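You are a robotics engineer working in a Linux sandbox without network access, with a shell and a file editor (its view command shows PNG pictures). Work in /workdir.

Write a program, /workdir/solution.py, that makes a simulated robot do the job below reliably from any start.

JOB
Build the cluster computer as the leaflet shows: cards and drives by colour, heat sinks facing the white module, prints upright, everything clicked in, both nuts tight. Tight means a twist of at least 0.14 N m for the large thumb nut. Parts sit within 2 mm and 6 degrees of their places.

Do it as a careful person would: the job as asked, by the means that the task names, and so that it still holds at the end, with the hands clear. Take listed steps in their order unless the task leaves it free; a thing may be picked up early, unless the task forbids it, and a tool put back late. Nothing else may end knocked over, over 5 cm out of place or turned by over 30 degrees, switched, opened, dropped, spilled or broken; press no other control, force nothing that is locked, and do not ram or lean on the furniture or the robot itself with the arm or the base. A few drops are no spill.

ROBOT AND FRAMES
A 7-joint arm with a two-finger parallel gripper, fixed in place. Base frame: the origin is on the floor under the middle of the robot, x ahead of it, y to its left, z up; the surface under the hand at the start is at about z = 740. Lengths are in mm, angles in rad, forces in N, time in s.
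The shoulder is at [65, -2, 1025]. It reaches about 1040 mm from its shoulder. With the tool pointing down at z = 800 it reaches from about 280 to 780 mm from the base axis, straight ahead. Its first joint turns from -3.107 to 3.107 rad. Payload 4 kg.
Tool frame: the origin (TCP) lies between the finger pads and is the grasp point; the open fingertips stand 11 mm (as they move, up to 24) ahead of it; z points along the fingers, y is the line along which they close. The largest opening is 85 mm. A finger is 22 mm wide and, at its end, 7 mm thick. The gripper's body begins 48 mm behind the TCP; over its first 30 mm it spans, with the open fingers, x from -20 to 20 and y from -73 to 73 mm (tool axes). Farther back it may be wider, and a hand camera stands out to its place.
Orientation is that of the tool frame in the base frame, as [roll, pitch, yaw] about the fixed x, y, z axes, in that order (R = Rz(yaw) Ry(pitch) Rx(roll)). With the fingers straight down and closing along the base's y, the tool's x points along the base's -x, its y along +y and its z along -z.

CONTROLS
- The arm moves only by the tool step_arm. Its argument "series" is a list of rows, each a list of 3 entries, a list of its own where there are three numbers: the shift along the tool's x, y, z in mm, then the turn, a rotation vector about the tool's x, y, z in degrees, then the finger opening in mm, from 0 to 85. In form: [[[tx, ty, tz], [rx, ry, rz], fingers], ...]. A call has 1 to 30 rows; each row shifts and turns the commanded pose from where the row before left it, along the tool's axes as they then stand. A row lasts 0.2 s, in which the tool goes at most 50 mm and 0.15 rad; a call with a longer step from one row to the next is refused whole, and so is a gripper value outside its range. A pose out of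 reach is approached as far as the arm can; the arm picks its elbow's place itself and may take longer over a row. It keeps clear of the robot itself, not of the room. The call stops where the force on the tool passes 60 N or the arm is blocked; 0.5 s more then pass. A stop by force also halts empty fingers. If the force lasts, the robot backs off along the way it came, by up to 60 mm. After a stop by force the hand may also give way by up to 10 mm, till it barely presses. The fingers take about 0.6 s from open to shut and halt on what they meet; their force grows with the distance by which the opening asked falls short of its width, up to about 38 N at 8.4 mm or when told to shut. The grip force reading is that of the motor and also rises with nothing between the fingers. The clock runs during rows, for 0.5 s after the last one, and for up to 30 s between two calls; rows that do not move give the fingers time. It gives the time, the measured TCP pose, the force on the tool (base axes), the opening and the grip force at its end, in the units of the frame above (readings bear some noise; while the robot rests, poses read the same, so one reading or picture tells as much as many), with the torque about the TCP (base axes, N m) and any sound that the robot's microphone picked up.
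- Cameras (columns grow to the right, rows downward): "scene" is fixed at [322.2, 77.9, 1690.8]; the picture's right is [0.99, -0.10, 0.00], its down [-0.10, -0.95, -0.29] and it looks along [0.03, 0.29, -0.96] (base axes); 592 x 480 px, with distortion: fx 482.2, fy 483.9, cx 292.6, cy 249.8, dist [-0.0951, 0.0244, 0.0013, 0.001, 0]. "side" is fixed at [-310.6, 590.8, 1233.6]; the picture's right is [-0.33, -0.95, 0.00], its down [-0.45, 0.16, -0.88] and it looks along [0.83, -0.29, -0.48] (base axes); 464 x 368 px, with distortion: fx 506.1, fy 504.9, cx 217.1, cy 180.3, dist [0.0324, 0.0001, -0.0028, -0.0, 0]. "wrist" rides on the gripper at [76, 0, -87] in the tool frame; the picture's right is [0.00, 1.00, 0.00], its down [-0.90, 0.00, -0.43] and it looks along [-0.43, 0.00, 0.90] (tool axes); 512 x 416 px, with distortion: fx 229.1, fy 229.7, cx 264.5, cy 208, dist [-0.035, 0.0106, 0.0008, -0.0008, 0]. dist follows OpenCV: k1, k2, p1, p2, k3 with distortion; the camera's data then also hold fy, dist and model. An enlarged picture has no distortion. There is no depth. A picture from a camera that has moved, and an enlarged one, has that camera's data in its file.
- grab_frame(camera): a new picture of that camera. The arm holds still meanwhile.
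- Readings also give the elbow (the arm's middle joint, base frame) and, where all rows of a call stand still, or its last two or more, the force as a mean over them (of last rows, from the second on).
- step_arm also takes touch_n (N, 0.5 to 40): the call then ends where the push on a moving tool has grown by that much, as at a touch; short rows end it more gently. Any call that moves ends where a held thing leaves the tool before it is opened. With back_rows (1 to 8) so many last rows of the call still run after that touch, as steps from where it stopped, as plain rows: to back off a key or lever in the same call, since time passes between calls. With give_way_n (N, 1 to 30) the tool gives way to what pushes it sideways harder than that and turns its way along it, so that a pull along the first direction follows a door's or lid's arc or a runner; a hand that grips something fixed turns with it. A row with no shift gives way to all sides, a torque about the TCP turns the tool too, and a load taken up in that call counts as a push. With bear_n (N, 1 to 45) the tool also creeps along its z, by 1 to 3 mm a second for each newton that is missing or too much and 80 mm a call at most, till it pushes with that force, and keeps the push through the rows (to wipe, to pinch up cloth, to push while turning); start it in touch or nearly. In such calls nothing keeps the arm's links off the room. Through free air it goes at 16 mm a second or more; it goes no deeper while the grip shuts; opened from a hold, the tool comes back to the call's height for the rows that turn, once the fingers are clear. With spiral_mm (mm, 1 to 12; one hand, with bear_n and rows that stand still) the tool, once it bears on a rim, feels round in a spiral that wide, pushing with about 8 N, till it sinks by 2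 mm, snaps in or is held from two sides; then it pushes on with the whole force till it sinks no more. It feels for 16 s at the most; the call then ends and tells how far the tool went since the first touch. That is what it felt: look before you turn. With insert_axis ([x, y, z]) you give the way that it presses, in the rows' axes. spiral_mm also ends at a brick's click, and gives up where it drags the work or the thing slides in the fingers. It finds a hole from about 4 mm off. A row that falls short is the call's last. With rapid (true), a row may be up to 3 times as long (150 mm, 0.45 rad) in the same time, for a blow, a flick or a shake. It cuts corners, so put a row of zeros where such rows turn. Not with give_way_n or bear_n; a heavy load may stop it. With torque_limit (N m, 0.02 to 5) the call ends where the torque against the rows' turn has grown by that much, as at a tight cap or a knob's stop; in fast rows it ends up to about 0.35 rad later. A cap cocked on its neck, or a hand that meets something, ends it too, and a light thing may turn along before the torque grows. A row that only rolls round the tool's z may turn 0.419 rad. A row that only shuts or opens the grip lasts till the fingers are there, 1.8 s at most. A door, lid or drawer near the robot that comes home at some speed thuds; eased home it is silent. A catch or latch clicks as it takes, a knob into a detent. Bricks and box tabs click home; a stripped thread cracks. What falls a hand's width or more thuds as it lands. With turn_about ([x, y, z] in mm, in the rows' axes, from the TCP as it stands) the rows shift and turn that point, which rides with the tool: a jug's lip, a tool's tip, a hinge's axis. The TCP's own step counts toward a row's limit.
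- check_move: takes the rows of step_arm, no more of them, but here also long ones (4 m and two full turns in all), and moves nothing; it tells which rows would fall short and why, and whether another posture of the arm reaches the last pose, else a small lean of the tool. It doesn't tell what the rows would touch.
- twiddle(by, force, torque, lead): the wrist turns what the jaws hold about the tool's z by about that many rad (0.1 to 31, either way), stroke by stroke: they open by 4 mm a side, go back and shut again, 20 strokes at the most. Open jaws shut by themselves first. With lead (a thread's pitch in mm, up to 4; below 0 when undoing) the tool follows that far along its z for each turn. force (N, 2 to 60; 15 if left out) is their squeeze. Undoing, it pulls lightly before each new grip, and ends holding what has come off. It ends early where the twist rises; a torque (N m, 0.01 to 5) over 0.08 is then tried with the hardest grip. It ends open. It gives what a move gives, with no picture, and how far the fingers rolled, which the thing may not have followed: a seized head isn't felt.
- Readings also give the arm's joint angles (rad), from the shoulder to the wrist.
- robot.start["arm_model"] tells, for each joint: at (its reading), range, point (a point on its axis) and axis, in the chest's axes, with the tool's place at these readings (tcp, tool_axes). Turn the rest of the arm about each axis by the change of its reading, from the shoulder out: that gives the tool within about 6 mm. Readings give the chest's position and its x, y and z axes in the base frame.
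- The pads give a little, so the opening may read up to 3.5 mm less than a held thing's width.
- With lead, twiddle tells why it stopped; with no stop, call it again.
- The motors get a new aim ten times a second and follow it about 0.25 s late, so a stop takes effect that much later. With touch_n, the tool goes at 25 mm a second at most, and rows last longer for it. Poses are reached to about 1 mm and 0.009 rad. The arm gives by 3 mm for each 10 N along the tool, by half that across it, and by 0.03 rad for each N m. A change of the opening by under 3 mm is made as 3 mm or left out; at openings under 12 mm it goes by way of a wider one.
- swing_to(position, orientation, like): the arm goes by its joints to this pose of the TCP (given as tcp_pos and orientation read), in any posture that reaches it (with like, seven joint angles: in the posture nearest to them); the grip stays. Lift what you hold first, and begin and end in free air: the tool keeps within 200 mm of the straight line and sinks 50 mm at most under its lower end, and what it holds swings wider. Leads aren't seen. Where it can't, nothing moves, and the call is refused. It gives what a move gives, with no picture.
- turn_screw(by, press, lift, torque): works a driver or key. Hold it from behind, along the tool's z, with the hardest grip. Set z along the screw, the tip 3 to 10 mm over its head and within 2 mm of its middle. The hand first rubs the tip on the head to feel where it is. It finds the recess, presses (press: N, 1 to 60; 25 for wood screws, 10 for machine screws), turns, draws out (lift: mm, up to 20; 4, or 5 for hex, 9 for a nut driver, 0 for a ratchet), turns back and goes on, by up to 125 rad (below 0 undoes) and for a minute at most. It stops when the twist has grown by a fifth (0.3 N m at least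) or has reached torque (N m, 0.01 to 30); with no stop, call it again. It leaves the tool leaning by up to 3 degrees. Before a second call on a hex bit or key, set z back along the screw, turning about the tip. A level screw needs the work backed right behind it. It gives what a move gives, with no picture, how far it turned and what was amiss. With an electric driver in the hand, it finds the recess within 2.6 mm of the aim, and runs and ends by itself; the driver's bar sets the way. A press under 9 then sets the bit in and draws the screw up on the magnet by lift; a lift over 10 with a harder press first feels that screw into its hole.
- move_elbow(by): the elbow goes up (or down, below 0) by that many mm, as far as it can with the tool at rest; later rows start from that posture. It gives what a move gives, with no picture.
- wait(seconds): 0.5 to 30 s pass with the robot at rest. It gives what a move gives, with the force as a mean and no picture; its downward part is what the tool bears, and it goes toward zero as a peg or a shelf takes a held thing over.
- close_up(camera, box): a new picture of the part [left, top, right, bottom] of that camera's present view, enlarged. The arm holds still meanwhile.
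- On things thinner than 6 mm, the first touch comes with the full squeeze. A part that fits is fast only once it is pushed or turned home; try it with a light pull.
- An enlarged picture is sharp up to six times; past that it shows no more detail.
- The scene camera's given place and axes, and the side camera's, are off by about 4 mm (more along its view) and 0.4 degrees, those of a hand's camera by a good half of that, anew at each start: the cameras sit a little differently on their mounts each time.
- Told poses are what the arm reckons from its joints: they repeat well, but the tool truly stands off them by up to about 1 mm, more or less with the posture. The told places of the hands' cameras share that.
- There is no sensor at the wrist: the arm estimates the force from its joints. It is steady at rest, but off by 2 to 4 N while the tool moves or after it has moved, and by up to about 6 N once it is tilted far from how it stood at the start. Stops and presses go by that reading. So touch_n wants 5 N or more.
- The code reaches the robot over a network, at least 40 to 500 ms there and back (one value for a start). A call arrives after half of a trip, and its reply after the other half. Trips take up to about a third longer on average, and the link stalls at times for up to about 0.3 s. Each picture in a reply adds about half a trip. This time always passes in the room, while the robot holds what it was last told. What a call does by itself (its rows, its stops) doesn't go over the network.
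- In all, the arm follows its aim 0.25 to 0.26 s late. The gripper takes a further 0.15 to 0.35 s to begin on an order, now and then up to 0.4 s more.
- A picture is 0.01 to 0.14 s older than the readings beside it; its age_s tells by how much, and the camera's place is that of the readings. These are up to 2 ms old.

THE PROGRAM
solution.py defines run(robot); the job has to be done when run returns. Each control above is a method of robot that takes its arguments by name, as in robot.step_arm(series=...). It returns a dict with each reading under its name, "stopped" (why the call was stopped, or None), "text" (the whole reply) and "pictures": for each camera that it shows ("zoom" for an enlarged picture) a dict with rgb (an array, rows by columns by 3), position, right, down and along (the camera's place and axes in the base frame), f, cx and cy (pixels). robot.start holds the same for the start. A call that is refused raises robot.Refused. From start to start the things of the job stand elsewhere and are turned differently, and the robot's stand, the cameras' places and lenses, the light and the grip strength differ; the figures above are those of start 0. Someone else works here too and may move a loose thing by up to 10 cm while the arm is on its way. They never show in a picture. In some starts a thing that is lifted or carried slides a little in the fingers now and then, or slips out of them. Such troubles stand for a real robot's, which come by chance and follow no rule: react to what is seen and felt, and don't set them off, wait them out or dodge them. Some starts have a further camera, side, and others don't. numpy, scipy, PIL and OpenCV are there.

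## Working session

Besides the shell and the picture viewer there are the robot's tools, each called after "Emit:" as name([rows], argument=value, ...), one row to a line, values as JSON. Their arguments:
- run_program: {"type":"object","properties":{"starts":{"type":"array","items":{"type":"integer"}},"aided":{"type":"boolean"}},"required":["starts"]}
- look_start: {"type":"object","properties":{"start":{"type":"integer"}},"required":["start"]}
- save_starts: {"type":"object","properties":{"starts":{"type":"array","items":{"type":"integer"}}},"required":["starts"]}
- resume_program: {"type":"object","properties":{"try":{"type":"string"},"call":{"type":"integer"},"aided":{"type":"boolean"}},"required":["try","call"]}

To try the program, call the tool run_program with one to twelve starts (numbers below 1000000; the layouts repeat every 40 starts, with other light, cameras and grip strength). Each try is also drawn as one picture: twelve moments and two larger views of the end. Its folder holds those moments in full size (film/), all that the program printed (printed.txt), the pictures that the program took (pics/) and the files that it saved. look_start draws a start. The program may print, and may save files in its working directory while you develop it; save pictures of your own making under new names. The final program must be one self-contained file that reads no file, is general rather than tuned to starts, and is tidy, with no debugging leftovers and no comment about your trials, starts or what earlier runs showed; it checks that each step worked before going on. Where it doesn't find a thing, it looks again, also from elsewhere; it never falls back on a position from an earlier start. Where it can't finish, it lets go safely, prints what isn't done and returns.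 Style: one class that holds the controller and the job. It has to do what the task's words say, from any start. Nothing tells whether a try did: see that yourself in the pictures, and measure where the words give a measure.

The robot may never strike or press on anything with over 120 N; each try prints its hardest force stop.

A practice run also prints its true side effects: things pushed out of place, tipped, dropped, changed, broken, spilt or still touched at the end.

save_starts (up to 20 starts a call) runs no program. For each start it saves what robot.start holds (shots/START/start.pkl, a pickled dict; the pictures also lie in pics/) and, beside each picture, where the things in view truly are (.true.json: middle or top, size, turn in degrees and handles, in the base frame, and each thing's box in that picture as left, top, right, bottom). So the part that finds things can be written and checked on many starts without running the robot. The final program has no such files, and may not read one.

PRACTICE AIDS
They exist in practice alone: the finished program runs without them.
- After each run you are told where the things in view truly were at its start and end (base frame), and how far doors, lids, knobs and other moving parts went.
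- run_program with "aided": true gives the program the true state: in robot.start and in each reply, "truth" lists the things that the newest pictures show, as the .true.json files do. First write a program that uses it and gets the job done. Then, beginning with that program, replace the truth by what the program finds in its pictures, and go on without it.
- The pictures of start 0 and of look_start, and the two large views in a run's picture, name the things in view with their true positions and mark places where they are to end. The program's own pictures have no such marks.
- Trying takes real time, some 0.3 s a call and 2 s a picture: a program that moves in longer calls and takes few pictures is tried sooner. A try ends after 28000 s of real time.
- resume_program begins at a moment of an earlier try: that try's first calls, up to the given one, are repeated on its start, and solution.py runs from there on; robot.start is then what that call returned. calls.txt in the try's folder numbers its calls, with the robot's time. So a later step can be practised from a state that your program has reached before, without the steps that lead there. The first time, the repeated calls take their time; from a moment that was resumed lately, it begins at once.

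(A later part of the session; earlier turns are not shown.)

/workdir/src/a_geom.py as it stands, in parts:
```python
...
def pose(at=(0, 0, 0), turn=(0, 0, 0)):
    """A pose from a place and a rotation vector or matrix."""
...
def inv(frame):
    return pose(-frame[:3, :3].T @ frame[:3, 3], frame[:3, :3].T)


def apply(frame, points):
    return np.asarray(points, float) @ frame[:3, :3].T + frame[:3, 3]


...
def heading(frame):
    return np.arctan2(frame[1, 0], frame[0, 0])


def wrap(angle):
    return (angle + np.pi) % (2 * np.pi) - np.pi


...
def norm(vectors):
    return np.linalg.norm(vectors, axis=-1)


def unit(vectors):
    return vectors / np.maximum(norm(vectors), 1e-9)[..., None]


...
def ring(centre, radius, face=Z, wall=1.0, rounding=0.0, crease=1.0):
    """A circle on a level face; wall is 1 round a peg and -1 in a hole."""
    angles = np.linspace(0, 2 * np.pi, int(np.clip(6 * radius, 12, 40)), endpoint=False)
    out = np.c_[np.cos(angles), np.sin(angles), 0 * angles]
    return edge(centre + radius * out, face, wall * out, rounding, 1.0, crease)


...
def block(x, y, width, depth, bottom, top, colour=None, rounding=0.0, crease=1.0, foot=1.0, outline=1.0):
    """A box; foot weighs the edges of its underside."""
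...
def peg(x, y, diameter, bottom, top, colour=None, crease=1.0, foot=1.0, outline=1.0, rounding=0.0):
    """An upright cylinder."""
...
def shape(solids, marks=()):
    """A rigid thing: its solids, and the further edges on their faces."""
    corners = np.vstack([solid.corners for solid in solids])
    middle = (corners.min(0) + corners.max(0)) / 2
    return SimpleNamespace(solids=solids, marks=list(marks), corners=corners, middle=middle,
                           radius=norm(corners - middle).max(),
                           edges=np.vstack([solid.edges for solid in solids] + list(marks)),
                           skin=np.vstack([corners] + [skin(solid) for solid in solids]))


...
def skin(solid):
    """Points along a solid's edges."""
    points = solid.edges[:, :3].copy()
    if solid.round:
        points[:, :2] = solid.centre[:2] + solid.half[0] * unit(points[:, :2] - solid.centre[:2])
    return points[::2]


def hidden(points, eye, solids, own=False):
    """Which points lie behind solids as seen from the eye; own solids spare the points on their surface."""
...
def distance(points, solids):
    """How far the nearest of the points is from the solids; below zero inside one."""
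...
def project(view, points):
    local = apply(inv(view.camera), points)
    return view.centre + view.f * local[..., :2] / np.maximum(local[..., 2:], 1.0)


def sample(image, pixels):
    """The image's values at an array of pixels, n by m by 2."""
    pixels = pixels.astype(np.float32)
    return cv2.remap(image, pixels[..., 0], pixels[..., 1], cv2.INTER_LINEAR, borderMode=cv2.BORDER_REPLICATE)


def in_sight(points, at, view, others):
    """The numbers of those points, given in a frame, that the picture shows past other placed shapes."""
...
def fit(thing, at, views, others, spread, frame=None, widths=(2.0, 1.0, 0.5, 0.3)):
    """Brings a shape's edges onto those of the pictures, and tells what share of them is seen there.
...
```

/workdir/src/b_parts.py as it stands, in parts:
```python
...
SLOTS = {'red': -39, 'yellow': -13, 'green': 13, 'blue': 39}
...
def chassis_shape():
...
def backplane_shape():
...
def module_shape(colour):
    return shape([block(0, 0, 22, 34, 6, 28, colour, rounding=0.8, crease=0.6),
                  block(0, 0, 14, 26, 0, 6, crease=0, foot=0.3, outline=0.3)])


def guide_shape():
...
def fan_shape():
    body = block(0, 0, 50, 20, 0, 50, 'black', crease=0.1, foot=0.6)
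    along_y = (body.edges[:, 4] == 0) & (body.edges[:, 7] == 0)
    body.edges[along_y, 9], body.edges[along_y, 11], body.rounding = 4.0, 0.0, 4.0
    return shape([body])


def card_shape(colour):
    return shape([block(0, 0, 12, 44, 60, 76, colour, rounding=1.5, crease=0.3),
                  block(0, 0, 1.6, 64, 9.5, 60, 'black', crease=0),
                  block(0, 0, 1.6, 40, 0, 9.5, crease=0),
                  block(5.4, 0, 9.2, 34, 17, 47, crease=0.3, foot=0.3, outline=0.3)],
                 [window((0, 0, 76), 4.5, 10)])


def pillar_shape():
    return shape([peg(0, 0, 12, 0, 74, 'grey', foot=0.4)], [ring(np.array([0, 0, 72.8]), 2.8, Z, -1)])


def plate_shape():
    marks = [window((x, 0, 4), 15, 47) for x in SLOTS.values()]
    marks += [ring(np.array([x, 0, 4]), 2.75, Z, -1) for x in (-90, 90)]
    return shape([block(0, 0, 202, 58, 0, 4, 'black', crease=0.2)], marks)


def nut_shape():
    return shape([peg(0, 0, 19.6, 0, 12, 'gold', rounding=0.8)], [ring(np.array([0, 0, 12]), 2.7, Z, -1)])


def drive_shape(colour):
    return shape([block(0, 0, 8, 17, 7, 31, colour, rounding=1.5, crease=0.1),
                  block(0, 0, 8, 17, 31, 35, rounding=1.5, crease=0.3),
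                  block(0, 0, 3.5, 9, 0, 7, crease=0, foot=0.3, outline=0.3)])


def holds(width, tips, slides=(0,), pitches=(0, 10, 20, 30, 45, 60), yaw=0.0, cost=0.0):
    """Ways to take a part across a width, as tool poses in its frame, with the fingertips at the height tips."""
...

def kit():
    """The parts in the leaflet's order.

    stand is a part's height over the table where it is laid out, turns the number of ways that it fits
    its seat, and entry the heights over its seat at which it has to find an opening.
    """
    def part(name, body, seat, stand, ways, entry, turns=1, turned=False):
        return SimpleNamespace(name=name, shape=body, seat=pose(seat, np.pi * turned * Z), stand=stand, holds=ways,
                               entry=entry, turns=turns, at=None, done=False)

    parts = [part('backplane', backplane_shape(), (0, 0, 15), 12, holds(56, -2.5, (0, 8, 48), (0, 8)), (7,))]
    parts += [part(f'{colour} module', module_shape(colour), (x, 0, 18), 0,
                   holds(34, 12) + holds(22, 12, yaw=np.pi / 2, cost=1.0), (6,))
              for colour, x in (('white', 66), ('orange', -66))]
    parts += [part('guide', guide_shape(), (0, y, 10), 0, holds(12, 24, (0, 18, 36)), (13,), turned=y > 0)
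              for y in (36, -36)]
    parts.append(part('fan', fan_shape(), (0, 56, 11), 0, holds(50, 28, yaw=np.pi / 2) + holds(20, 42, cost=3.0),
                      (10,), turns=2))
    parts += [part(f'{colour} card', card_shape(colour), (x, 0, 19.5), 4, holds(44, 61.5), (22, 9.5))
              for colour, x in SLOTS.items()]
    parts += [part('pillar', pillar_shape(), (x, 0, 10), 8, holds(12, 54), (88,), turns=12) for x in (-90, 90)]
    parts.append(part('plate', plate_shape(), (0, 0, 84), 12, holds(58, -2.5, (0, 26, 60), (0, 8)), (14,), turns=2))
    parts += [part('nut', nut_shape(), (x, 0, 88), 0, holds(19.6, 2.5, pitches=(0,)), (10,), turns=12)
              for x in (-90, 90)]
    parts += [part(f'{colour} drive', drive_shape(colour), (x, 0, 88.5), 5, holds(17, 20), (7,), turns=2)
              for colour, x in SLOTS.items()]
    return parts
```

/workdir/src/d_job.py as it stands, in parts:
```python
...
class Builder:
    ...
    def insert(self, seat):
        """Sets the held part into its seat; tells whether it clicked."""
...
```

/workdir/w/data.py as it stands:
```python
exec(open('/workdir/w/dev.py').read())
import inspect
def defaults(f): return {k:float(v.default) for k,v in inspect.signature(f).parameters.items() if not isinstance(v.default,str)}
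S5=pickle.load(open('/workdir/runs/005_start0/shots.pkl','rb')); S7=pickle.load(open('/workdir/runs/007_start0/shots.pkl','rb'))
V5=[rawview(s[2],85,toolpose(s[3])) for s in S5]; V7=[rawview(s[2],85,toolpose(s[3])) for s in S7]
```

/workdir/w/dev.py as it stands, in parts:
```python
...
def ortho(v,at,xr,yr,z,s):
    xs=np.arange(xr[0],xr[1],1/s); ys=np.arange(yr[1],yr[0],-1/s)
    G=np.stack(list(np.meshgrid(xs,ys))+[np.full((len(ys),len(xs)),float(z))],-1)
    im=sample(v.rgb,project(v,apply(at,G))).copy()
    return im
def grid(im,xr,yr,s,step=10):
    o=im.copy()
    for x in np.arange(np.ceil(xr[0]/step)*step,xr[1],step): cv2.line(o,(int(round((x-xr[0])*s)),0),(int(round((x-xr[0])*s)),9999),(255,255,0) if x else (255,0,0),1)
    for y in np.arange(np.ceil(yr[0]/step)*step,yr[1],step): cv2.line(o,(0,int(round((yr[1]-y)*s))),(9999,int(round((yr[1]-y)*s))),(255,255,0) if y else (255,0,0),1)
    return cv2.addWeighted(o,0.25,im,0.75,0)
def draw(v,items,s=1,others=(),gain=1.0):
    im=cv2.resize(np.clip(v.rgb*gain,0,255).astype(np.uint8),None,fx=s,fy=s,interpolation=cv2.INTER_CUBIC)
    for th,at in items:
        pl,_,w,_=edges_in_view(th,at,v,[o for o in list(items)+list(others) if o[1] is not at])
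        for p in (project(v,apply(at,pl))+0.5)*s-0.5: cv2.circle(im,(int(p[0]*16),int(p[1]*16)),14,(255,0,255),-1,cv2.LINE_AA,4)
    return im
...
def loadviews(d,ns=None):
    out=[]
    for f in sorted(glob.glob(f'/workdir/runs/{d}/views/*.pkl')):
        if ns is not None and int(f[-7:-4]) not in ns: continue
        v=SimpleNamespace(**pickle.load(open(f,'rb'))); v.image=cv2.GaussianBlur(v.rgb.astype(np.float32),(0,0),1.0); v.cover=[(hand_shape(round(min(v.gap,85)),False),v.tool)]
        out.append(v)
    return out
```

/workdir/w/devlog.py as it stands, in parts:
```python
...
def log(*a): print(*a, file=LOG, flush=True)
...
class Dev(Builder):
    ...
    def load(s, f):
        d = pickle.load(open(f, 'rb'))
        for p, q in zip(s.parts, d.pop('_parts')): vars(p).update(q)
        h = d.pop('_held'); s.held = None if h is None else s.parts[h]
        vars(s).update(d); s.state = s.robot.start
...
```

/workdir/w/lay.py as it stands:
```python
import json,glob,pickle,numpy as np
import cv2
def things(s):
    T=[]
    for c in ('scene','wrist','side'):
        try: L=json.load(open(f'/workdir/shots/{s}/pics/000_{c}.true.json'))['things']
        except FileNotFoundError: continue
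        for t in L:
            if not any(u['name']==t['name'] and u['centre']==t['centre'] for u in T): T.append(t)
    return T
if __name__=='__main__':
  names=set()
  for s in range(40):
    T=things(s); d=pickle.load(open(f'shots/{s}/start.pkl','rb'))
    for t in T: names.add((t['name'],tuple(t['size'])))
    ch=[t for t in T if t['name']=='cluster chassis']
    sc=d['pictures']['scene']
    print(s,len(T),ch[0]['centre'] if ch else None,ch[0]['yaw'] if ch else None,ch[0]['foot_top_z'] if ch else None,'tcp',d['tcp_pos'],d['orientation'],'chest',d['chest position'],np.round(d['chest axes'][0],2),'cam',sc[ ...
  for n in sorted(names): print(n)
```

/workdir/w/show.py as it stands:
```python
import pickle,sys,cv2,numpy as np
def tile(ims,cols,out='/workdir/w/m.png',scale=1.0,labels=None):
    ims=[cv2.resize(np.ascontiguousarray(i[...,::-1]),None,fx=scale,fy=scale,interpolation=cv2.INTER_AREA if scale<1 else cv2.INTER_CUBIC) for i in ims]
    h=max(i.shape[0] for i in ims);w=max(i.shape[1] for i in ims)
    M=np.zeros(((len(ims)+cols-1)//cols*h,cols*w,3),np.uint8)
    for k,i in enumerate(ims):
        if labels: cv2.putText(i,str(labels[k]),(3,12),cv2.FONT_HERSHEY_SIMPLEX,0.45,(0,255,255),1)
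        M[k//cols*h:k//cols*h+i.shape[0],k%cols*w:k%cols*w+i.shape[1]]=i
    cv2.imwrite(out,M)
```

View /workdir/w/m.png

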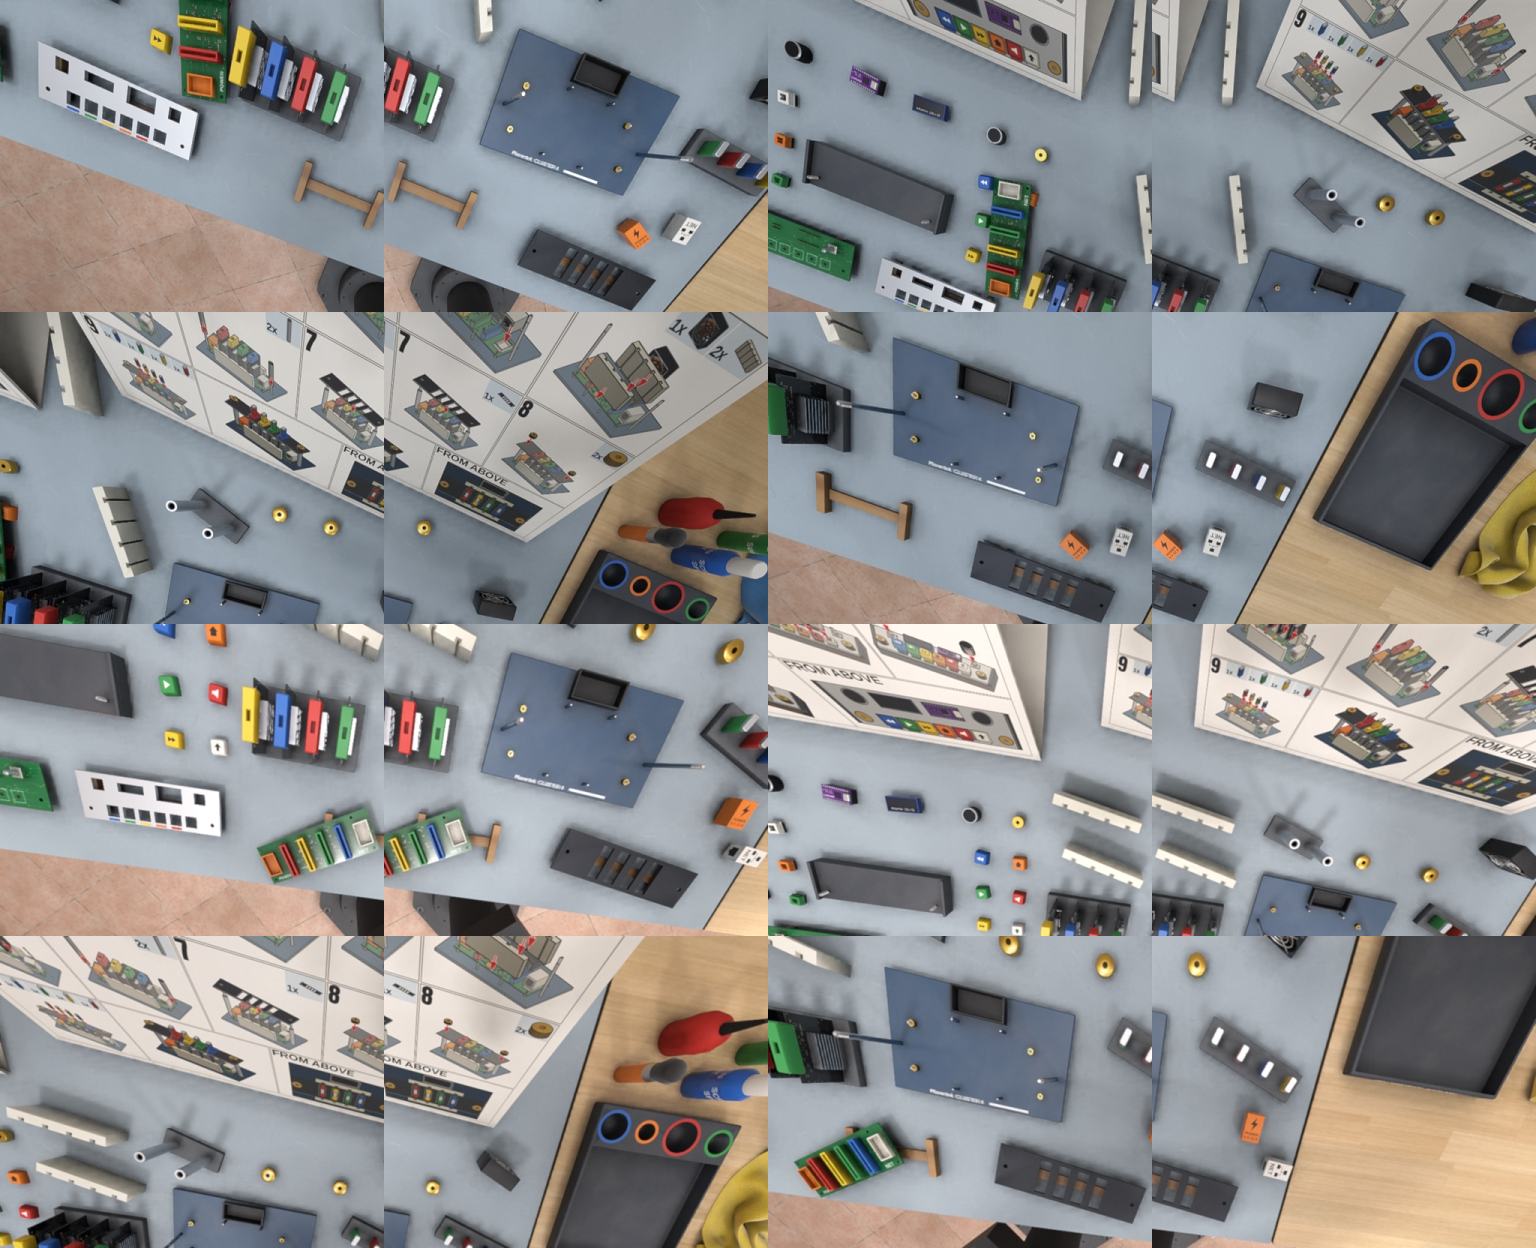

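```bash
cd /workdir; python3 - <<'E'
s=open('/workdir/src/a_geom.py').read()
s=s.replace('''                           skin=np.vstack([corners] + [skin(solid) for solid in solids]))''','''                           skin=np.vstack([corners] + [skin(solid) for solid in solids]), paint=None)''')
open('/workdir/src/a_geom.py','w').write(s)
E
cat >> w/dev.py <<'E'
from lay import things
def truth_parts(start):
    P=kit(); ch=None
    for t in things(start%40):
        at=pose(np.r_[t['centre'][:2],t['foot_top_z'][0]],np.radians(t['yaw'])*Z); n=t['name'].split()
        if n[-1]=='chassis': ch=at@pose(-10*Y); continue
        for p in P:
            if p.at is None and p.name.split()[-1]==n[-1] and (len(p.name.split())==1 or p.name.split()[0]==n[0]):
                p.at=at@pose(-2*X) if n[-1]=='card' else at; p.tilt=t['tilt']
                if n[-1]=='backplane': p.at[2,3]=t['centre'][2]-6.3
                break
    return ch,P
E
cat > w/t4.py <<'E'
exec(open('/workdir/w/dev.py').read())
from collections import defaultdict
def faces(solid):
    out=[]
    for k in range(3):
        for s in (-1,1):
            if solid.round and k<2: continue
            i,j=[a for a in range(3) if a!=k]; h=np.maximum(solid.half-1.5,0.1)*(0.7 if solid.round else 1)
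            for a in np.linspace(-1,1,4):
                for b in np.linspace(-1,1,4):
                    p=solid.centre.copy(); p[k]+=s*solid.half[k]; p[i]+=a*h[i]; p[j]+=b*h[j]; out.append(np.r_[p,s*np.eye(3)[k]])
    if solid.round:
        for a in np.arange(12)*np.pi/6:
            for z in (-.6,0,.6): n=np.array([np.cos(a),np.sin(a),0]); out.append(np.r_[solid.centre+n*solid.half[0]+z*solid.half[2]*Z,n])
    return np.array(out)
def feat(rgb):
    l=np.log(rgb+8.0); return np.stack([l.mean(-1),l[...,0]-l[...,1],l[...,2]-l[...,1]],-1)
D=defaultdict(list)
for s in (0,2,5,9,14,15):
    V=loadviews(f'011_start{s}',range(7,15)); ch,P=truth_parts(s); ch=V[0].chassis
    C=chassis_shape(); items=[(C,ch,'chassis')]
    for p in P:
        if p.at is not None:
            t=0.15 if p.name=='backplane' else .002
            r=fit(p.shape,p.at,V,(),(2,2,1,t,t,.03),widths=(3,2,1,.7)); items.append((p.shape,r.at,p.name))
    mats=[]
    for v in V:
        F=feat(v.image); rr=np.array([(x,y,0) for x in np.linspace(-120,120,20) for y in(-62,-70,85,95)]); k=in_sight(rr,ch,v,())
        sub=F[::4,::4].reshape(-1,3)
        if len(k)>10: mats.append(np.median(sample(F,project(v,apply(ch,rr[k]))[None])[0],0))
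    m0=np.median(mats,0); ms=[]
    for v in V:
        F=feat(v.image); sub=F[::4,::4].reshape(-1,3); near=(norm(sub[:,1:]-m0[1:])<0.04)&(abs(sub[:,0]-m0[0])<0.4); m=np.median(sub[near],0); ms.append(m[0].round(2))
        D['mat'].append(sub[(norm(sub[:,1:]-m0[1:])<0.08)&(abs(sub[:,0]-m0[0])<0.6)][::20]-m)
        for th,at,name in items:
            eye=apply(inv(at),v.camera[:3,3])
            for so in th.solids:
                if not so.colour and not (name.endswith('drive') and so.centre[2]>30): continue
                f=faces(so); f=f[(unit(eye-f[:,:3])*f[:,3:]).sum(1)>0.3]
                f=f[in_sight(f[:,:3],at,v,[(a,b) for a,b,_ in items if b is not at])]
                if len(f): f=f[~hidden(f[:,:3],eye,th.solids,True)]
                if not len(f): continue
                val=sample(F,project(v,apply(at,f[:,:3]))[None])[0]-m
                for top in (1,0): D[f"{so.colour} {name.split()[-1]} {'top' if top else 'side'}"].append(val[(f[:,5]>0.5)==top])
    print(s,m0,np.array(ms))
for k in sorted(D):
    a=np.vstack(D[k])
    if len(a)>20: print(f'{k:26s}',len(a),*[np.percentile(a[:,i],[10,50,90]) for i in range(3)])
pickle.dump(dict(D),open('w/colours.pkl','wb'))
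E
python3 w/t4.py
```

```text
0 [ 5.07 -0.03  0.01] [5.01 4.98 5.08 4.99 4.99 4.92 5.08 5.03]
2 [ 4.99 -0.03 -0.03] [4.99 4.83 4.96 4.97 5.03 4.89 5.02 5.  ]
5 [ 5.22 -0.04  0.04] [5.23 5.2  5.23 5.17 5.13 5.1  5.19 5.16]
9 [ 5.09 -0.1   0.07] [5.08 4.97 5.04 5.02 5.02 4.97 5.07 5.  ]
14 [ 5.12 -0.08  0.06] [5.1  5.12 5.06 5.01 5.1  4.91 5.11 5.13]
15 [ 5.07 -0.05  0.06] [5.06 5.06 5.01 4.93 5.06 4.97 5.06 5.01]
None drive side            534 [-0.64 -0.44 -0.21] [-0.16 -0.02  0.3 ] [-0.18 -0.06 -0.02]
None drive top             797 [-0.04  0.24  0.44] [0.04 0.06 0.07] [-0.04 -0.03 -0.01]
black card side            685 [-1.65 -1.13 -0.88] [0.   0.03 0.05] [-0.02 -0.    0.02]
black card top             468 [-1.21 -0.71 -0.35] [0.01 0.04 0.06] [-0.04 -0.01  0.  ]
black chassis side         303 [-1.59 -1.24 -0.86] [-0.07 -0.02  0.03] [-0.    0.06  0.11]
black chassis top          384 [-1.15 -0.93 -0.71] [0.01 0.06 0.07] [-0.04 -0.02  0.04]
black fan side             151 [-1.55 -1.15 -0.56] [-0.01  0.02  0.06] [-0.05 -0.    0.01]
black fan top              236 [-1.05 -0.82 -0.43] [0.02 0.06 0.08] [-0.04 -0.03 -0.  ]
black plate side           144 [-0.95 -0.68 -0.39] [-0.    0.    0.01] [0.   0.01 0.02]
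black plate top            228 [-0.97 -0.77 -0.57] [0.   0.02 0.12] [-0.05  0.02  0.03]
blue backplane side        128 [-1.63 -1.08 -0.78] [-0.82 -0.6  -0.42] [-0.44  0.28  0.48]
blue backplane top         227 [-0.93 -0.52 -0.32] [-0.51 -0.34 -0.18] [0.17 0.39 0.53]
board backplane side       140 [-1.5  -0.8  -0.24] [-0.35 -0.1   0.19] [-0.38 -0.21 -0.03]
board backplane top        195 [-0.98 -0.55 -0.07] [-0.47 -0.17  0.05] [-0.44 -0.24 -0.1 ]
green backplane side       128 [-1.76 -1.22 -0.93] [-0.84 -0.71 -0.59] [-0.7  -0.57 -0.47]
green backplane top        219 [-1.06 -0.58 -0.42] [-0.71 -0.53 -0.36] [-0.64 -0.49 -0.36]
green card side            245 [-1.11 -0.96 -0.81] [-0.69 -0.55 -0.25] [-0.6  -0.51 -0.25]
green card top             339 [-0.54 -0.36 -0.22] [-0.57 -0.45 -0.36] [-0.53 -0.45 -0.37]
green drive side           353 [-1.29 -1.   -0.73] [-0.67 -0.34 -0.07] [-0.55 -0.32 -0.1 ]
green drive top            44 [-0.56 -0.39 -0.12] [-0.21 -0.06  0.02] [-0.18 -0.07 -0.03]
grey pillar side           175 [-0.68 -0.43 -0.3 ] [-0.02 -0.01  0.01] [0.01 0.02 0.03]
grey pillar top            384 [-1.49 -0.06  0.28] [0.03 0.06 0.07] [-0.04 -0.02  0.02]
mat                        15567 [-0.26 -0.    0.08] [-0.01  0.    0.01] [-0.01 -0.    0.01]
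navy chassis side          104 [-0.93 -0.66 -0.36] [-0.07 -0.04 -0.02] [0.03 0.06 0.09]
navy chassis top           317 [-0.58 -0.4  -0.23] [-0.09 -0.06 -0.02] [0.05 0.1  0.13]
orange backplane side      184 [-1.28 -0.97 -0.46] [-0.06  0.32  0.63] [-0.86 -0.61 -0.23]
orange backplane top       182 [-0.63 -0.43 -0.28] [0.4  0.56 0.66] [-0.77 -0.57 -0.42]
orange module side         112 [-0.93 -0.8  -0.57] [0.31 0.56 0.64] [-0.7  -0.51 -0.18]
orange module top          256 [-0.41 -0.25 -0.13] [0.45 0.54 0.6 ] [-0.65 -0.5  -0.34]
red backplane side         137 [-1.53 -1.22 -0.76] [0.1  0.85 1.13] [-0.46 -0.24 -0.14]
red backplane top          188 [-1.14 -0.58 -0.24] [0.24 0.89 1.24] [-0.2  -0.12 -0.07]
red card side              224 [-1.4  -0.99 -0.81] [0.62 0.97 1.17] [-0.16 -0.1  -0.05]
red card top               332 [-0.52 -0.37 -0.24] [0.71 0.85 1.  ] [-0.11 -0.08 -0.06]
red drive side             268 [-1.47 -1.06 -0.75] [0.21 0.65 1.13] [-0.12 -0.04 -0.01]
red drive top              21 [-0.76 -0.51 -0.33] [0.11 0.21 0.49] [-0.07 -0.03 -0.  ]
white backplane side       96 [-1.07 -0.8  -0.28] [-0.48 -0.11  0.09] [-0.43 -0.24 -0.14]
white backplane top        224 [-0.14  0.05  0.15] [0.03 0.08 0.09] [-0.14 -0.11 -0.09]
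white guide side           259 [-0.61 -0.3   0.01] [0.01 0.06 0.08] [-0.12 -0.1  -0.03]
white guide top            533 [0.2  0.29 0.34] [0.06 0.08 0.09] [-0.11 -0.1  -0.08]
white module side          125 [-0.69 -0.31 -0.08] [0.01 0.05 0.08] [-0.07 -0.06 -0.02]
white module top           216 [0.14 0.26 0.33] [0.07 0.08 0.09] [-0.08 -0.07 -0.06]
yellow backplane side      133 [-1.38 -0.95 -0.53] [-0.18  0.17  0.24] [-1.42 -1.07 -0.71]
yellow backplane top       223 [-0.76 -0.26 -0.06] [0.07 0.2  0.27] [-1.35 -0.9  -0.61]
yellow card side           150 [-0.95 -0.61 -0.19] [0.16 0.23 0.26] [-1.34 -1.04 -0.41]
yellow card top            168 [-0.2  -0.03  0.04] [0.14 0.21 0.23] [-1.12 -0.83 -0.54]
yellow drive side          43 [-1.04 -0.67 -0.44] [0.05 0.17 0.24] [-1.14 -0.45 -0.03]
```

```bash
cd /workdir; cat > w/t4.py <<'E'
exec(open('/workdir/w/data.py').read())
_,fix=pickle.load(open('w/fix0.pkl','rb'))
for v in V5+V7: v.camera=v.told@fix
L=lambda n: pickle.load(open(f'w/fit_{n}.pkl','rb'))[1]
def o(v,at,xr,yr,z,s,gain=1.0,step=2): return grid(np.clip(ortho(v,at,xr,yr,z,s)*gain,0,255).astype(np.uint8),xr,yr,s,step)
ims=[o(V7[26],L('orange'),(-12,12),(-18,18),28,16),o(V7[31],L('white'),(-12,12),(-18,18),28,16),o(V7[10],L('guide')@pose(turn=-np.pi/2*Z),(-12,12),(-18,18),41,16),o(V5[21],L('nut'),(-12,12),(-18,18),11,16)]
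tile(ims,4)
E
python3 w/t4.py
```

```text
(no output)
```

View /workdir/w/m.png

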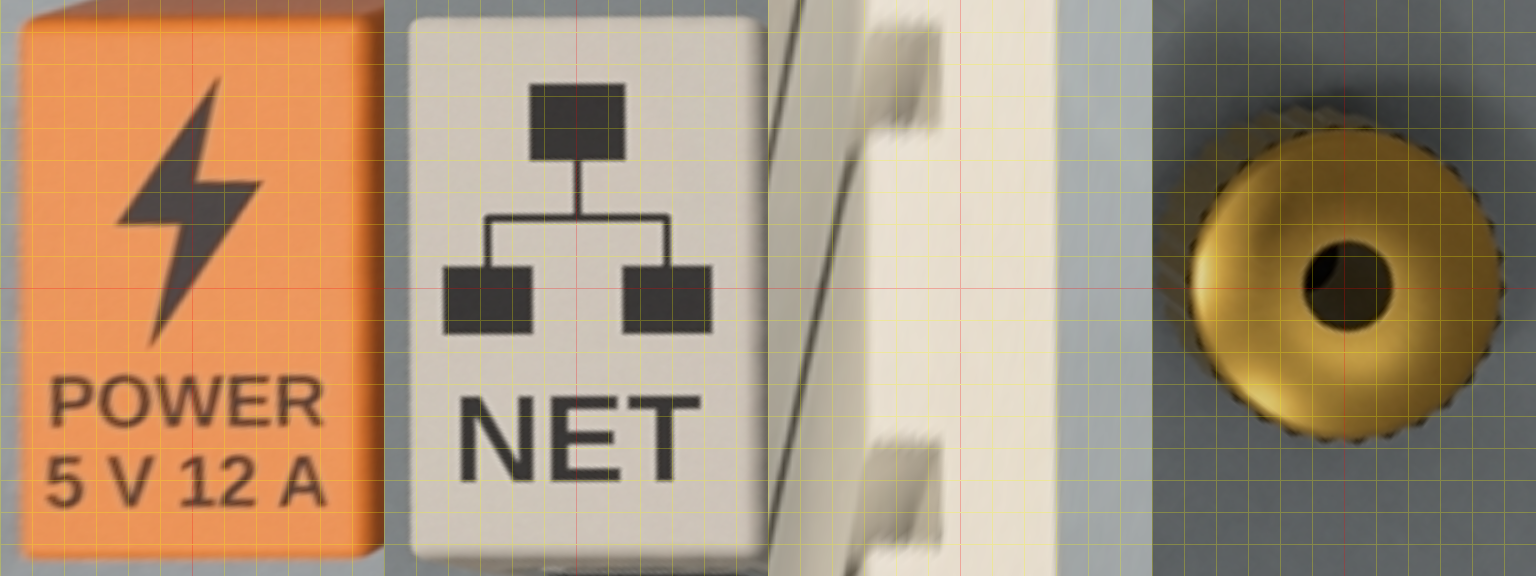

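```bash
cd /workdir; python3 - <<'E'
s=open('/workdir/src/a_geom.py').read()
s=s.replace(", paint=None)",")")
open('/workdir/src/a_geom.py','w').write(s)
s=open('/workdir/src/b_parts.py').read()
a=s.index("def kit():")
s=s[:a]+'''def model(name, body, key, stand=0.0, turns=1, shade=None):
    """What there is to know for finding a thing.

    key is the patch of colour that it is searched by, stand its height over the table where it is laid
    out, and turns the number of ways round in which it is the same. shade lists points that look darker
    than those half a turn away.
    """
    return SimpleNamespace(name=name, kind=name.split()[-1], shape=body, key=key, stand=stand, turns=turns,
                           shade=shade, at=None)


def kit():
    """The parts in the leaflet's order; entry is the height over its seat where a part meets the first rim."""
    parts = []

    def add(part, seat, entry, ways, turned=False):
        vars(part).update(seat=pose(seat, np.pi * turned * Z), entry=entry, holds=ways, done=False)
        parts.append(part)

    body = backplane_shape()
    add(model('backplane', body, body.solids[2], 11), (0, 0, 15), 7, holds(56, -2.5, (0, 8, 48), (0, 8)))
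    text = np.array([(x, y, 28) for x in (-7, -6, -5, -4, 4, 5, 6, 7) for y in np.arange(-12, -6.5, 0.5)])
    for colour, x in (('white', 66), ('orange', -66)):
        add(model(f'{colour} module', module_shape(colour), block(0, 0, 22, 34, 27, 28, colour), shade=text),
            (x, 0, 17), 6, holds(34, 12) + holds(22, 12, yaw=np.pi / 2, cost=1.0))
    notches = np.array([(x + step, 4, 41) for x in SLOTS.values() for step in (-2, -1, 0, 1, 2)])
    for y in (36, -36):
        add(model('guide', guide_shape(), block(0, 0, 108, 12, 35, 41, 'white'), shade=notches),
            (0, y, 10), 13, holds(12, 24, (0, 18, 36)), turned=y > 0)
    add(model('fan', fan_shape(), block(0, 0, 48, 20, 44, 50, 'black'), turns=2),
        (0, 56, 11), 10, holds(50, 28, yaw=np.pi / 2) + holds(20, 42, cost=3.0))
    for colour, x in SLOTS.items():
        body = card_shape(colour)
        add(model(f'{colour} card', body, body.solids[0], 4), (x, 0, 18.5), 23, holds(44, 61.5))
    for x in (-90, 90):
        add(model('pillar', pillar_shape(), peg(0, 0, 5.6, 73, 74, 'black'), 8, 12), (x, 0, 10), 88, holds(12, 54))
    body = plate_shape()
    add(model('plate', body, body.solids[0], 12, 2), (0, 0, 84), 14, holds(58, -2.5, (0, 26, 60), (0, 8)))
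    for x in (-90, 90):
        body = nut_shape()
        add(model('nut', body, body.solids[0], turns=12), (x, 0, 88), 10, holds(19.6, 2.5, pitches=(0,)))
    for colour, x in SLOTS.items():
        add(model(f'{colour} drive', drive_shape(colour), block(0, 0, 8, 17, 34, 35, 'silver'), 5, 2),
            (x, 0, 87.5), 7, holds(17, 20))
    return parts
'''
s=s.replace("peg(0, 0, 12, 0, 74, 'grey', foot=0.4)], [ring(np.array([0, 0, 72.8]), 2.8, Z, -1)])","peg(0, 0, 12, 0, 74, 'grey', foot=0.4)], [ring(np.array([0, 0, 72.8]), 2.8, Z, -1)])")
open('/workdir/src/b_parts.py','w').write(s)
E
cat > src/c_find.py <<'E'


# ---------------------------------------------------------------- finding things by their colours
# A tone is the logarithm of the brightness and of the ratios of red and of blue to green, less that of the mat.

GREY = np.array([0.05, -0.025])
HUES = {'red': (-5, 14, 0.4), 'orange': (-46, 12, 0.42), 'yellow': (-80, 12, 0.35), 'gold': (-72, 14, 0.25),
        'green': (-141, 15, 0.3), 'board': (-135, 25, 0.13), 'blue': (141, 20, 0.3), 'navy': (131, 30, 0.1)}


def ramp(values, low, high):
    return np.clip((values - low) / (high - low), 0, 1)


def tones(image):
    logs = np.log(image + 8.0)
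    return np.stack([logs.mean(-1), logs[..., 0] - logs[..., 1], logs[..., 2] - logs[..., 1]], -1)


def mat_tone(views):
    """The tone of the bluish grey that most of the pictures' area shows."""
    values = np.vstack([tones(view.image[::6, ::6]).reshape(-1, 3) for view in views])
    values = values[(norm(values[:, 1:] - (-0.06, 0.04)) < 0.2) & (values[:, 0] > 4.3)]
    if len(values) < 100:
        return np.array([5.0, -0.06, 0.04])
    trials = values[::len(values) // 100]
    counts = np.array([(norm((values - trial) / (5, 1, 1)) < 0.025).sum() for trial in trials])
    return trials[np.argmax(counts * np.exp(2 * trials[:, 0] + 8 * (trials[:, 2] - trials[:, 1])))]


def likeness(tone, colour):
    """How well tones suit the name of a colour, from 0 to 1."""
    light, tint = tone[..., 0], tone[..., 1:] - GREY
    strength = np.hypot(tint[..., 0], tint[..., 1])
    if colour in HUES:
        hue, span, least = HUES[colour]
        off = np.degrees(abs(wrap(np.arctan2(tint[..., 1], tint[..., 0]) - np.radians(hue))))
        match = ramp(off, span + 10, span) * ramp(strength, 0.7 * least, 1.3 * least)
        return match * ramp(light, -0.1, -0.22) * ramp(strength, 0.45, 0.3) if colour == 'navy' else match
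    plain = ramp(strength, 0.2, 0.13)
    if colour == 'white':
        return plain * ramp(tone[..., 1] - tone[..., 2], 0.075, 0.12) * ramp(light, -0.9, -0.6)
    if colour == 'silver':
        return plain * ramp(light, -0.4, 0.0)
    if colour == 'black':
        return plain * ramp(light, -0.35, -0.6)
    if colour == 'mat':
        return ramp(np.hypot(tone[..., 1], tone[..., 2]), 0.07, 0.04) * ramp(light, -0.8, -0.55)
    return plain * ramp(light, -1.1, -0.7)


def colour_map(view, colour):
    """A picture's likeness to a colour; for 'open', where it shows the room and not the hand."""
    if colour not in view.maps:
        if colour == 'open':
            view.maps[colour] = np.ones(view.image.shape[:2], np.float32)
            for body, at in view.cover:
                for solid in body.solids:
                    outline = cv2.convexHull(project(view, apply(at, solid.corners)).astype(np.int32))
                    cv2.fillConvexPoly(view.maps[colour], outline, 0)
        else:
            view.maps[colour] = likeness(tones(view.image) - view.mat, colour).astype(np.float32)
    return view.maps[colour]


def from_above(views, colour, corner, cell, count, heights):
    """A map of where a colour fills all of the given heights, as a mean over the pictures, and their number."""
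    total, seen = np.zeros((2, count, count), np.float32)
    for view in views:
        lens = np.array([[view.f, 0, view.centre[0]], [0, view.f, view.centre[1]], [0, 0, 1]]) @ inv(view.camera)[:3]
        warps = [lens @ np.array([[cell, 0, corner[0]], [0, cell, corner[1]], [0, 0, z], [0, 0, 1]]) for z in heights]
        shown, filled = (np.min([cv2.warpPerspective(colour_map(view, name), warp, (count, count),
                                                     flags=cv2.INTER_LINEAR | cv2.WARP_INVERSE_MAP)
                                 for warp in warps], 0) for name in ('open', colour))
        total += shown * filled
        seen += shown
    return total / np.maximum(seen, 1), seen


def sightings(key, rest, views, centre, radius, most):
    """The likeliest poses of a thing that rests on the table in a given way, judged by its patch of colour."""
    half, middle = abs(rest[:3, :3]) @ key.half, apply(rest, key.centre)
    cell = max(1.0, half[:2].min() / 4)
    corner, count = centre[:2] - radius, int(2 * radius / cell)
    heights = centre[2] + middle[2] + (np.array([-0.8, 0.8]) * half[2] if half[2] > 2 else np.zeros(1))
    filled, _ = from_above(views, key.colour, corner, cell, count, heights)
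    margin = max(3.0, half[:2].min() / 2)
    steps = cell * np.arange(-int((norm(half[:2]) + 2 * margin) / cell), int((norm(half[:2]) + 2 * margin) / cell) + 1)
    grid = np.stack(np.meshgrid(steps, steps), -1)
    disc = key.round and abs(rest[2, 2]) > 0.9
    yaws = np.linspace(0, np.pi, 1 if disc else int(np.clip(8 * half[:2].max() / half[:2].min(), 18, 36)), False)
    best, best_yaw = np.zeros((2, count, count), np.float32)
    for yaw in yaws:
        outside = norm(grid) - half[0] if disc else (abs(grid @ pose(turn=yaw * Z)[:2, :2]) - half[:2]).max(-1)
        inner, outer = outside < -0.3, (outside > 0.7) & (outside < 0.7 + margin)
        score = cv2.filter2D(filled, -1, inner / inner.sum() - outer / outer.sum())
        best_yaw[score > best], best = yaw, np.maximum(best, score)
    peaks = np.argwhere((best > 0.12) & (best == cv2.dilate(best, np.ones((9, 9)))))
    peaks = sorted(peaks, key=lambda peak: -best[tuple(peak)])[:most]
    return [pose(np.r_[corner + cell * peak[::-1], centre[2]], float(best_yaw[tuple(peak)]) * Z)
            @ pose(-middle * (1, 1, 0)) @ rest for peak in peaks]


def face_points(solid):
    """Points spread over a solid's faces, and the normals there."""
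    shares = np.array([(a, b) for a in (-0.75, -0.25, 0.25, 0.75) for b in (-0.75, -0.25, 0.25, 0.75)])
    normals = np.repeat(np.vstack([np.eye(3), -np.eye(3)]), len(shares), 0)
    points = np.vstack([np.insert(shares, k, side, 1) for side in (1, -1) for k in range(3)])
    if solid.round:
        points[:, :2] = unit(points[:, :2]) * np.where(normals[:, 2:] == 0, 1, 0.7)
        normals[:, :2] = points[:, :2] * (normals[:, 2:] == 0)
    return solid.centre + points * solid.half, normals


def colour_match(thing, at, views, others=()):
    """How well the pictures show a shape's colours where they should, from 0 to 1."""
    matches = []
    for solid in thing.solids:
        if solid.colour:
            points, normals = face_points(solid)
            total = weight = 0.0
            for view in views:
                eye = apply(inv(at), view.camera[:3, 3])
                facing = (unit(eye - points) * normals).sum(1)
                keep = np.flatnonzero(facing > 0.15)
                keep = keep[in_sight(points[keep], at, view, others)]
                keep = keep[~hidden(points[keep], eye, thing.solids, own=True)]
                if len(keep):
                    pixels = project(view, apply(at, points[keep]))[None]
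                    total += sample(colour_map(view, solid.colour), pixels)[0] @ facing[keep]
                    weight += facing[keep].sum()
            if weight > 0.5:
                matches.append(total / weight)
    return (np.mean(matches) + np.min(matches)) / 2 if matches else 0.0


def shading(part, at, views):
    """By how much the points of a part that should look darker than their opposites do so."""
    total = 0.0
    for view in views:
        sides = [part.shade, part.shade * (-1, -1, 1)]
        keep = np.intersect1d(*(in_sight(points, at, view, ()) for points in sides))
        if len(keep):
            dark, light = (sample(view.image, project(view, apply(at, points[keep]))[None]).mean() for points in sides)
            total += np.log(light / dark) * len(keep) / len(part.shade)
    return total


def best_views(thing, at, views, most=3):
    """Those pictures that show most of a shape, in most detail."""
    points = thing.skin[::4]
    worth = [len(in_sight(points, at, view, ())) ** 2 * view.f / norm(view.camera[:3, 3] - at[:3, 3]) for view in views]
    return [views[k] for k in np.argsort(worth)[::-1][:most] if worth[k] > 0.2 * max(worth) and worth[k] > 0]


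def settle(part, at, views, others, spread):
    """Fits a loose thing to pictures, and rates the result by its edges and its colours."""
    tilt = 0.1 if part.kind == 'backplane' or abs(at[2, 2]) < 0.99 else 0.004
    frame = pose(apply(at, part.shape.middle))
    spin = 1e-4 if part.turns > 2 and abs(at[2, 2]) > 0.99 else spread / max(part.shape.radius, 20)
    found = fit(part.shape, at, views, others, (spread, spread, 0.6 + 30 * tilt, tilt, tilt, spin), frame,
                (spread, spread / 2, 0.6, 0.3))
    if part.shade is not None and shading(part, found.at, views) < 0:
        found = fit(part.shape, found.at @ pose(turn=np.pi * Z), views, others,
                    (1, 1, 0.6 + 30 * tilt, tilt, tilt, spin), frame, (0.6, 0.3))
    found.match = colour_match(part.shape, found.at, views, others)
    found.score = found.support * min(1.0, found.match / 0.6)
    return found


def search(part, rests, views, centre, radius, others):
    """The best rated place of a thing round a point on the table, apart from the places of other things."""
    guesses = []
    for rest in rests:
        for at in sightings(part.key, rest, views, centre, radius, 12):
            shown = best_views(part.shape, at, views)
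            spot = apply(at, part.key.centre)
            if any(distance(apply(inv(frame), spot)[None], other.solids) < 2 for other, frame in others):
                continue
            for turn in (0, np.pi) if part.kind in ('chassis', 'backplane', 'card') else (0,):
                guess = pose(spot, turn * Z) @ pose(-spot) @ at
                guesses.append((colour_match(part.shape, guess, shown), guess, shown))
    best = SimpleNamespace(score=0.0, at=None)
    for match, guess, shown in sorted(guesses, key=lambda entry: -entry[0])[:8]:
        if match > 0.15:
            for slope in (0, -0.15, 0.15, -0.3, 0.3) if part.kind == 'backplane' else (0,):
                found = settle(part, guess @ pose(turn=slope * Y), shown, others, max(2.5, part.shape.radius / 25))
                best = max(best, found, key=lambda entry: entry.score)
    return best


def leaflets(views, centre):
    """The leaflets that lean behind the parts, found by their white lower edges."""
    cell, count, slope, length = 3.0, 400, np.radians(60), 297.0
    corner = centre[:2] - cell * count / 2
    for view in views:
        paper = cv2.morphologyEx((colour_map(view, 'white') > 0.4).astype(np.uint8), cv2.MORPH_CLOSE, np.ones((7, 7)))
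        paper = cv2.copyMakeBorder(paper, 0, 1, 0, 0, cv2.BORDER_CONSTANT)
        solid = cv2.dilate(paper, np.ones((1, 1))) | (np.vstack([colour_map(view, 'mat'), paper[-1:]]) < 0.3)
        view.maps['paper'], view.maps['solid'] = paper[:-1].astype(np.float32), solid[:-1].astype(np.float32)
    return []
E
cat > w/td.py <<'E'
exec(open('/workdir/w/dev.py').read())
import time
def prep(V):
    m=mat_tone(V)
    for v in V: v.maps={}; v.mat=m
    return m
for d in sys.argv[1:]:
    s=int(d.split('start')[1]); V=loadviews(d,range(7,15)); m=prep(V); ch=V[0].chassis; _,T=truth_parts(s)
    print('=====',d,m); P=kit(); known=[(chassis_shape(),ch)]; out=[]; t0=time.time()
    for p in sorted(P,key=lambda p:p.kind in('pillar','fan','drive')):
        r=search(p,[pose(p.stand*Z)],V,apply(ch,(0,20,0)),450,known)
        if r.at is None: out.append(f'{p.name}: NONE'); continue
        p.at=r.at; known.append((p.shape,r.at))
        c=[(norm((t.at-r.at)[:2,3]),np.degrees(wrap(heading(r.at)-heading(t.at)))) for t in T if t.name==p.name and t.at is not None]
        e=min(c) if c else None
        out.append(f"{p.name}: {r.support:.2f}/{r.match:.2f} "+(f"e{e[0]:.1f} {e[1]:.0f}°" if e else str(apply(inv(ch),r.at[:3,3])[:2].round()))+(' BAD' if e and e[0]>3 else ''))
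    print(' | '.join(out),f'{time.time()-t0:.1f}s')
    tile([draw(v,known) for v in V],4,out=f'/workdir/w/det{s}.png',scale=0.8)
E
python3 w/td.py 011_start{0,2,5,9,14,15}
```

```text
===== 011_start0 [ 5.07 -0.03  0.01]
backplane: 0.73/0.87 e1.2 -0° | white module: 0.76/0.92 e0.5 -0° | orange module: 0.80/0.99 e0.5 -1° | guide: 0.80/0.98 e1.5 180° | guide: 0.77/0.95 e1.5 180° | red card: 0.68/0.39 e1.1 179° | yellow card: 0.81/0.35 e0.1 -1° | green card: 0.75/0.60 e0.6 -1° | blue card: 0.75/0.56 [-210.   11.] | plate: 0.77/1.00 e0.8 180° | nut: 0.69/0.88 [190.  96.] | nut: 0.63/0.88 [134.  94.] | fan: 0.81/1.00 e1.3 -1° | pillar: 0.74/0.98 e0.5 31° | pillar: 0.72/0.99 e1.3 31° | red drive: 0.71/0.22 e0.9 176° | yellow drive: 0.69/0.59 e0.2 -175° | green drive: 0.80/0.63 e0.5 -179° | blue drive: 0.65/0.50 [217.  27.] 15.2s
===== 011_start2 [ 5.01 -0.03 -0.02]
backplane: 0.68/0.85 e0.7 0° | white module: 0.59/0.87 e0.7 2° | orange module: 0.66/0.88 e0.4 -0° | guide: 0.69/0.94 e1.6 -180° | guide: 0.40/0.95 e520.2 58° BAD | red card: 0.69/0.67 e1.2 1° | yellow card: 0.63/0.68 e1.7 -0° | green card: 0.72/0.60 e0.8 1° | blue card: 0.69/0.91 [-226.    2.] | plate: 0.77/0.99 e1.3 -180° | nut: 0.65/0.86 [ 22. 134.] | nut: 0.61/0.92 [ 75. 132.] | fan: 0.72/1.00 e2.0 179° | pillar: 0.67/0.98 e1.8 30° | pillar: 0.36/0.69 e364.3 30° BAD | red drive: 0.58/0.46 e1.6 170° | yellow drive: 0.76/0.40 e1.8 -178° | green drive: 0.69/0.68 e1.6 180° | blue drive: 0.57/0.58 [212.  70.] 14.8s
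===== 011_start5 [ 5.23 -0.04  0.04]
backplane: 0.68/0.76 e2.0 1° | white module: 0.48/0.83 e456.2 172° BAD | orange module: 0.65/1.00 e0.2 -1° | guide: 0.74/0.89 e0.8 -179° | guide: 0.71/0.91 e0.6 -180° | red card: 0.72/0.69 e1.2 -179° | yellow card: 0.73/0.71 e1.7 -0° | green card: 0.73/0.62 e1.2 0° | blue card: 0.71/0.80 [-221.  -28.] | plate: 0.77/1.00 e0.3 -180° | nut: 0.72/0.81 [ 26. 117.] | nut: 0.71/0.84 [126. 119.] | fan: 0.78/0.97 e0.7 -0° | pillar: 0.70/0.97 e0.9 63° | pillar: 0.64/0.97 e1.1 63° | red drive: 0.64/0.54 e1.3 178° | yellow drive: 0.68/0.35 e0.7 177° | green drive: 0.71/0.51 e0.9 -175° | blue drive: NONE 16.0s
===== 011_start9 [ 5.02 -0.11  0.07]
backplane: 0.74/0.85 e1.5 0° | white module: 0.68/0.64 e515.3 143° BAD | orange module: 0.81/0.92 e0.3 0° | guide: 0.74/0.94 e1.5 180° | guide: 0.72/0.98 e1.3 179° | red card: 0.73/0.98 e1.1 1° | yellow card: 0.68/0.72 e2.1 -0° | green card: 0.74/0.84 e1.4 2° | blue card: 0.72/0.91 [-219.   13.] | plate: 0.78/1.00 e0.8 180° | nut: 0.75/0.87 [-42. 126.] | nut: 0.72/0.86 [  3. 131.] | fan: 0.78/0.94 e1.3 -179° | pillar: 0.73/1.00 e1.5 26° | pillar: 0.72/1.00 e1.4 26° | red drive: 0.58/0.61 e1.2 170° | yellow drive: 0.73/0.42 e1.1 179° | green drive: 0.71/0.49 e2.0 -176° | blue drive: NONE 17.0s
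===== 011_start14 [ 5.11 -0.08  0.06]
backplane: 0.66/0.73 e2.5 -1° | white module: 0.75/0.91 e0.8 1° | orange module: 0.81/0.89 e0.4 1° | guide: 0.80/0.88 e0.5 180° | guide: 0.50/0.76 e135.3 69° BAD | red card: 0.71/0.68 e1.5 -1° | yellow card: 0.68/0.69 e0.7 179° | green card: 0.69/0.67 e1.3 0° | blue card: 0.69/0.76 [-232.  -26.] | plate: 0.77/1.00 e0.6 -180° | nut: 0.67/0.90 [ 18. 174.] | nut: 0.62/0.87 [-409.  233.] | fan: 0.78/1.00 e1.0 -1° | pillar: 0.68/0.97 e1.0 64° | pillar: 0.43/0.95 e356.7 64° BAD | red drive: 0.64/0.57 e1.3 -178° | yellow drive: 0.73/0.45 e1.8 179° | green drive: 0.69/0.86 e0.4 180° | blue drive: 0.67/0.59 [225.  25.] 16.9s
===== 011_start15 [ 5.05 -0.05  0.07]
backplane: 0.70/0.76 e1.2 -1° | white module: 0.75/0.84 e1.1 -0° | orange module: 0.72/0.96 e0.4 1° | guide: 0.75/0.86 e2.0 180° | guide: 0.60/0.86 e163.6 -102° BAD | red card: 0.72/0.91 e1.2 0° | yellow card: 0.72/0.76 e1.0 -0° | green card: 0.77/0.91 e1.1 1° | blue card: 0.71/0.87 [-233.  -15.] | plate: 0.81/0.99 e1.0 180° | nut: 0.71/0.88 [-36. 189.] | nut: 0.65/0.79 [-411.  226.] | fan: 0.79/0.97 e0.5 -180° | pillar: 0.75/0.97 e0.9 82° | pillar: 0.71/0.98 e0.7 82° | red drive: 0.61/0.68 e0.6 -175° | yellow drive: 0.74/0.45 e0.8 -179° | green drive: 0.67/0.86 e0.8 178° | blue drive: 0.65/0.18 [226.  54.] 17.1s
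```

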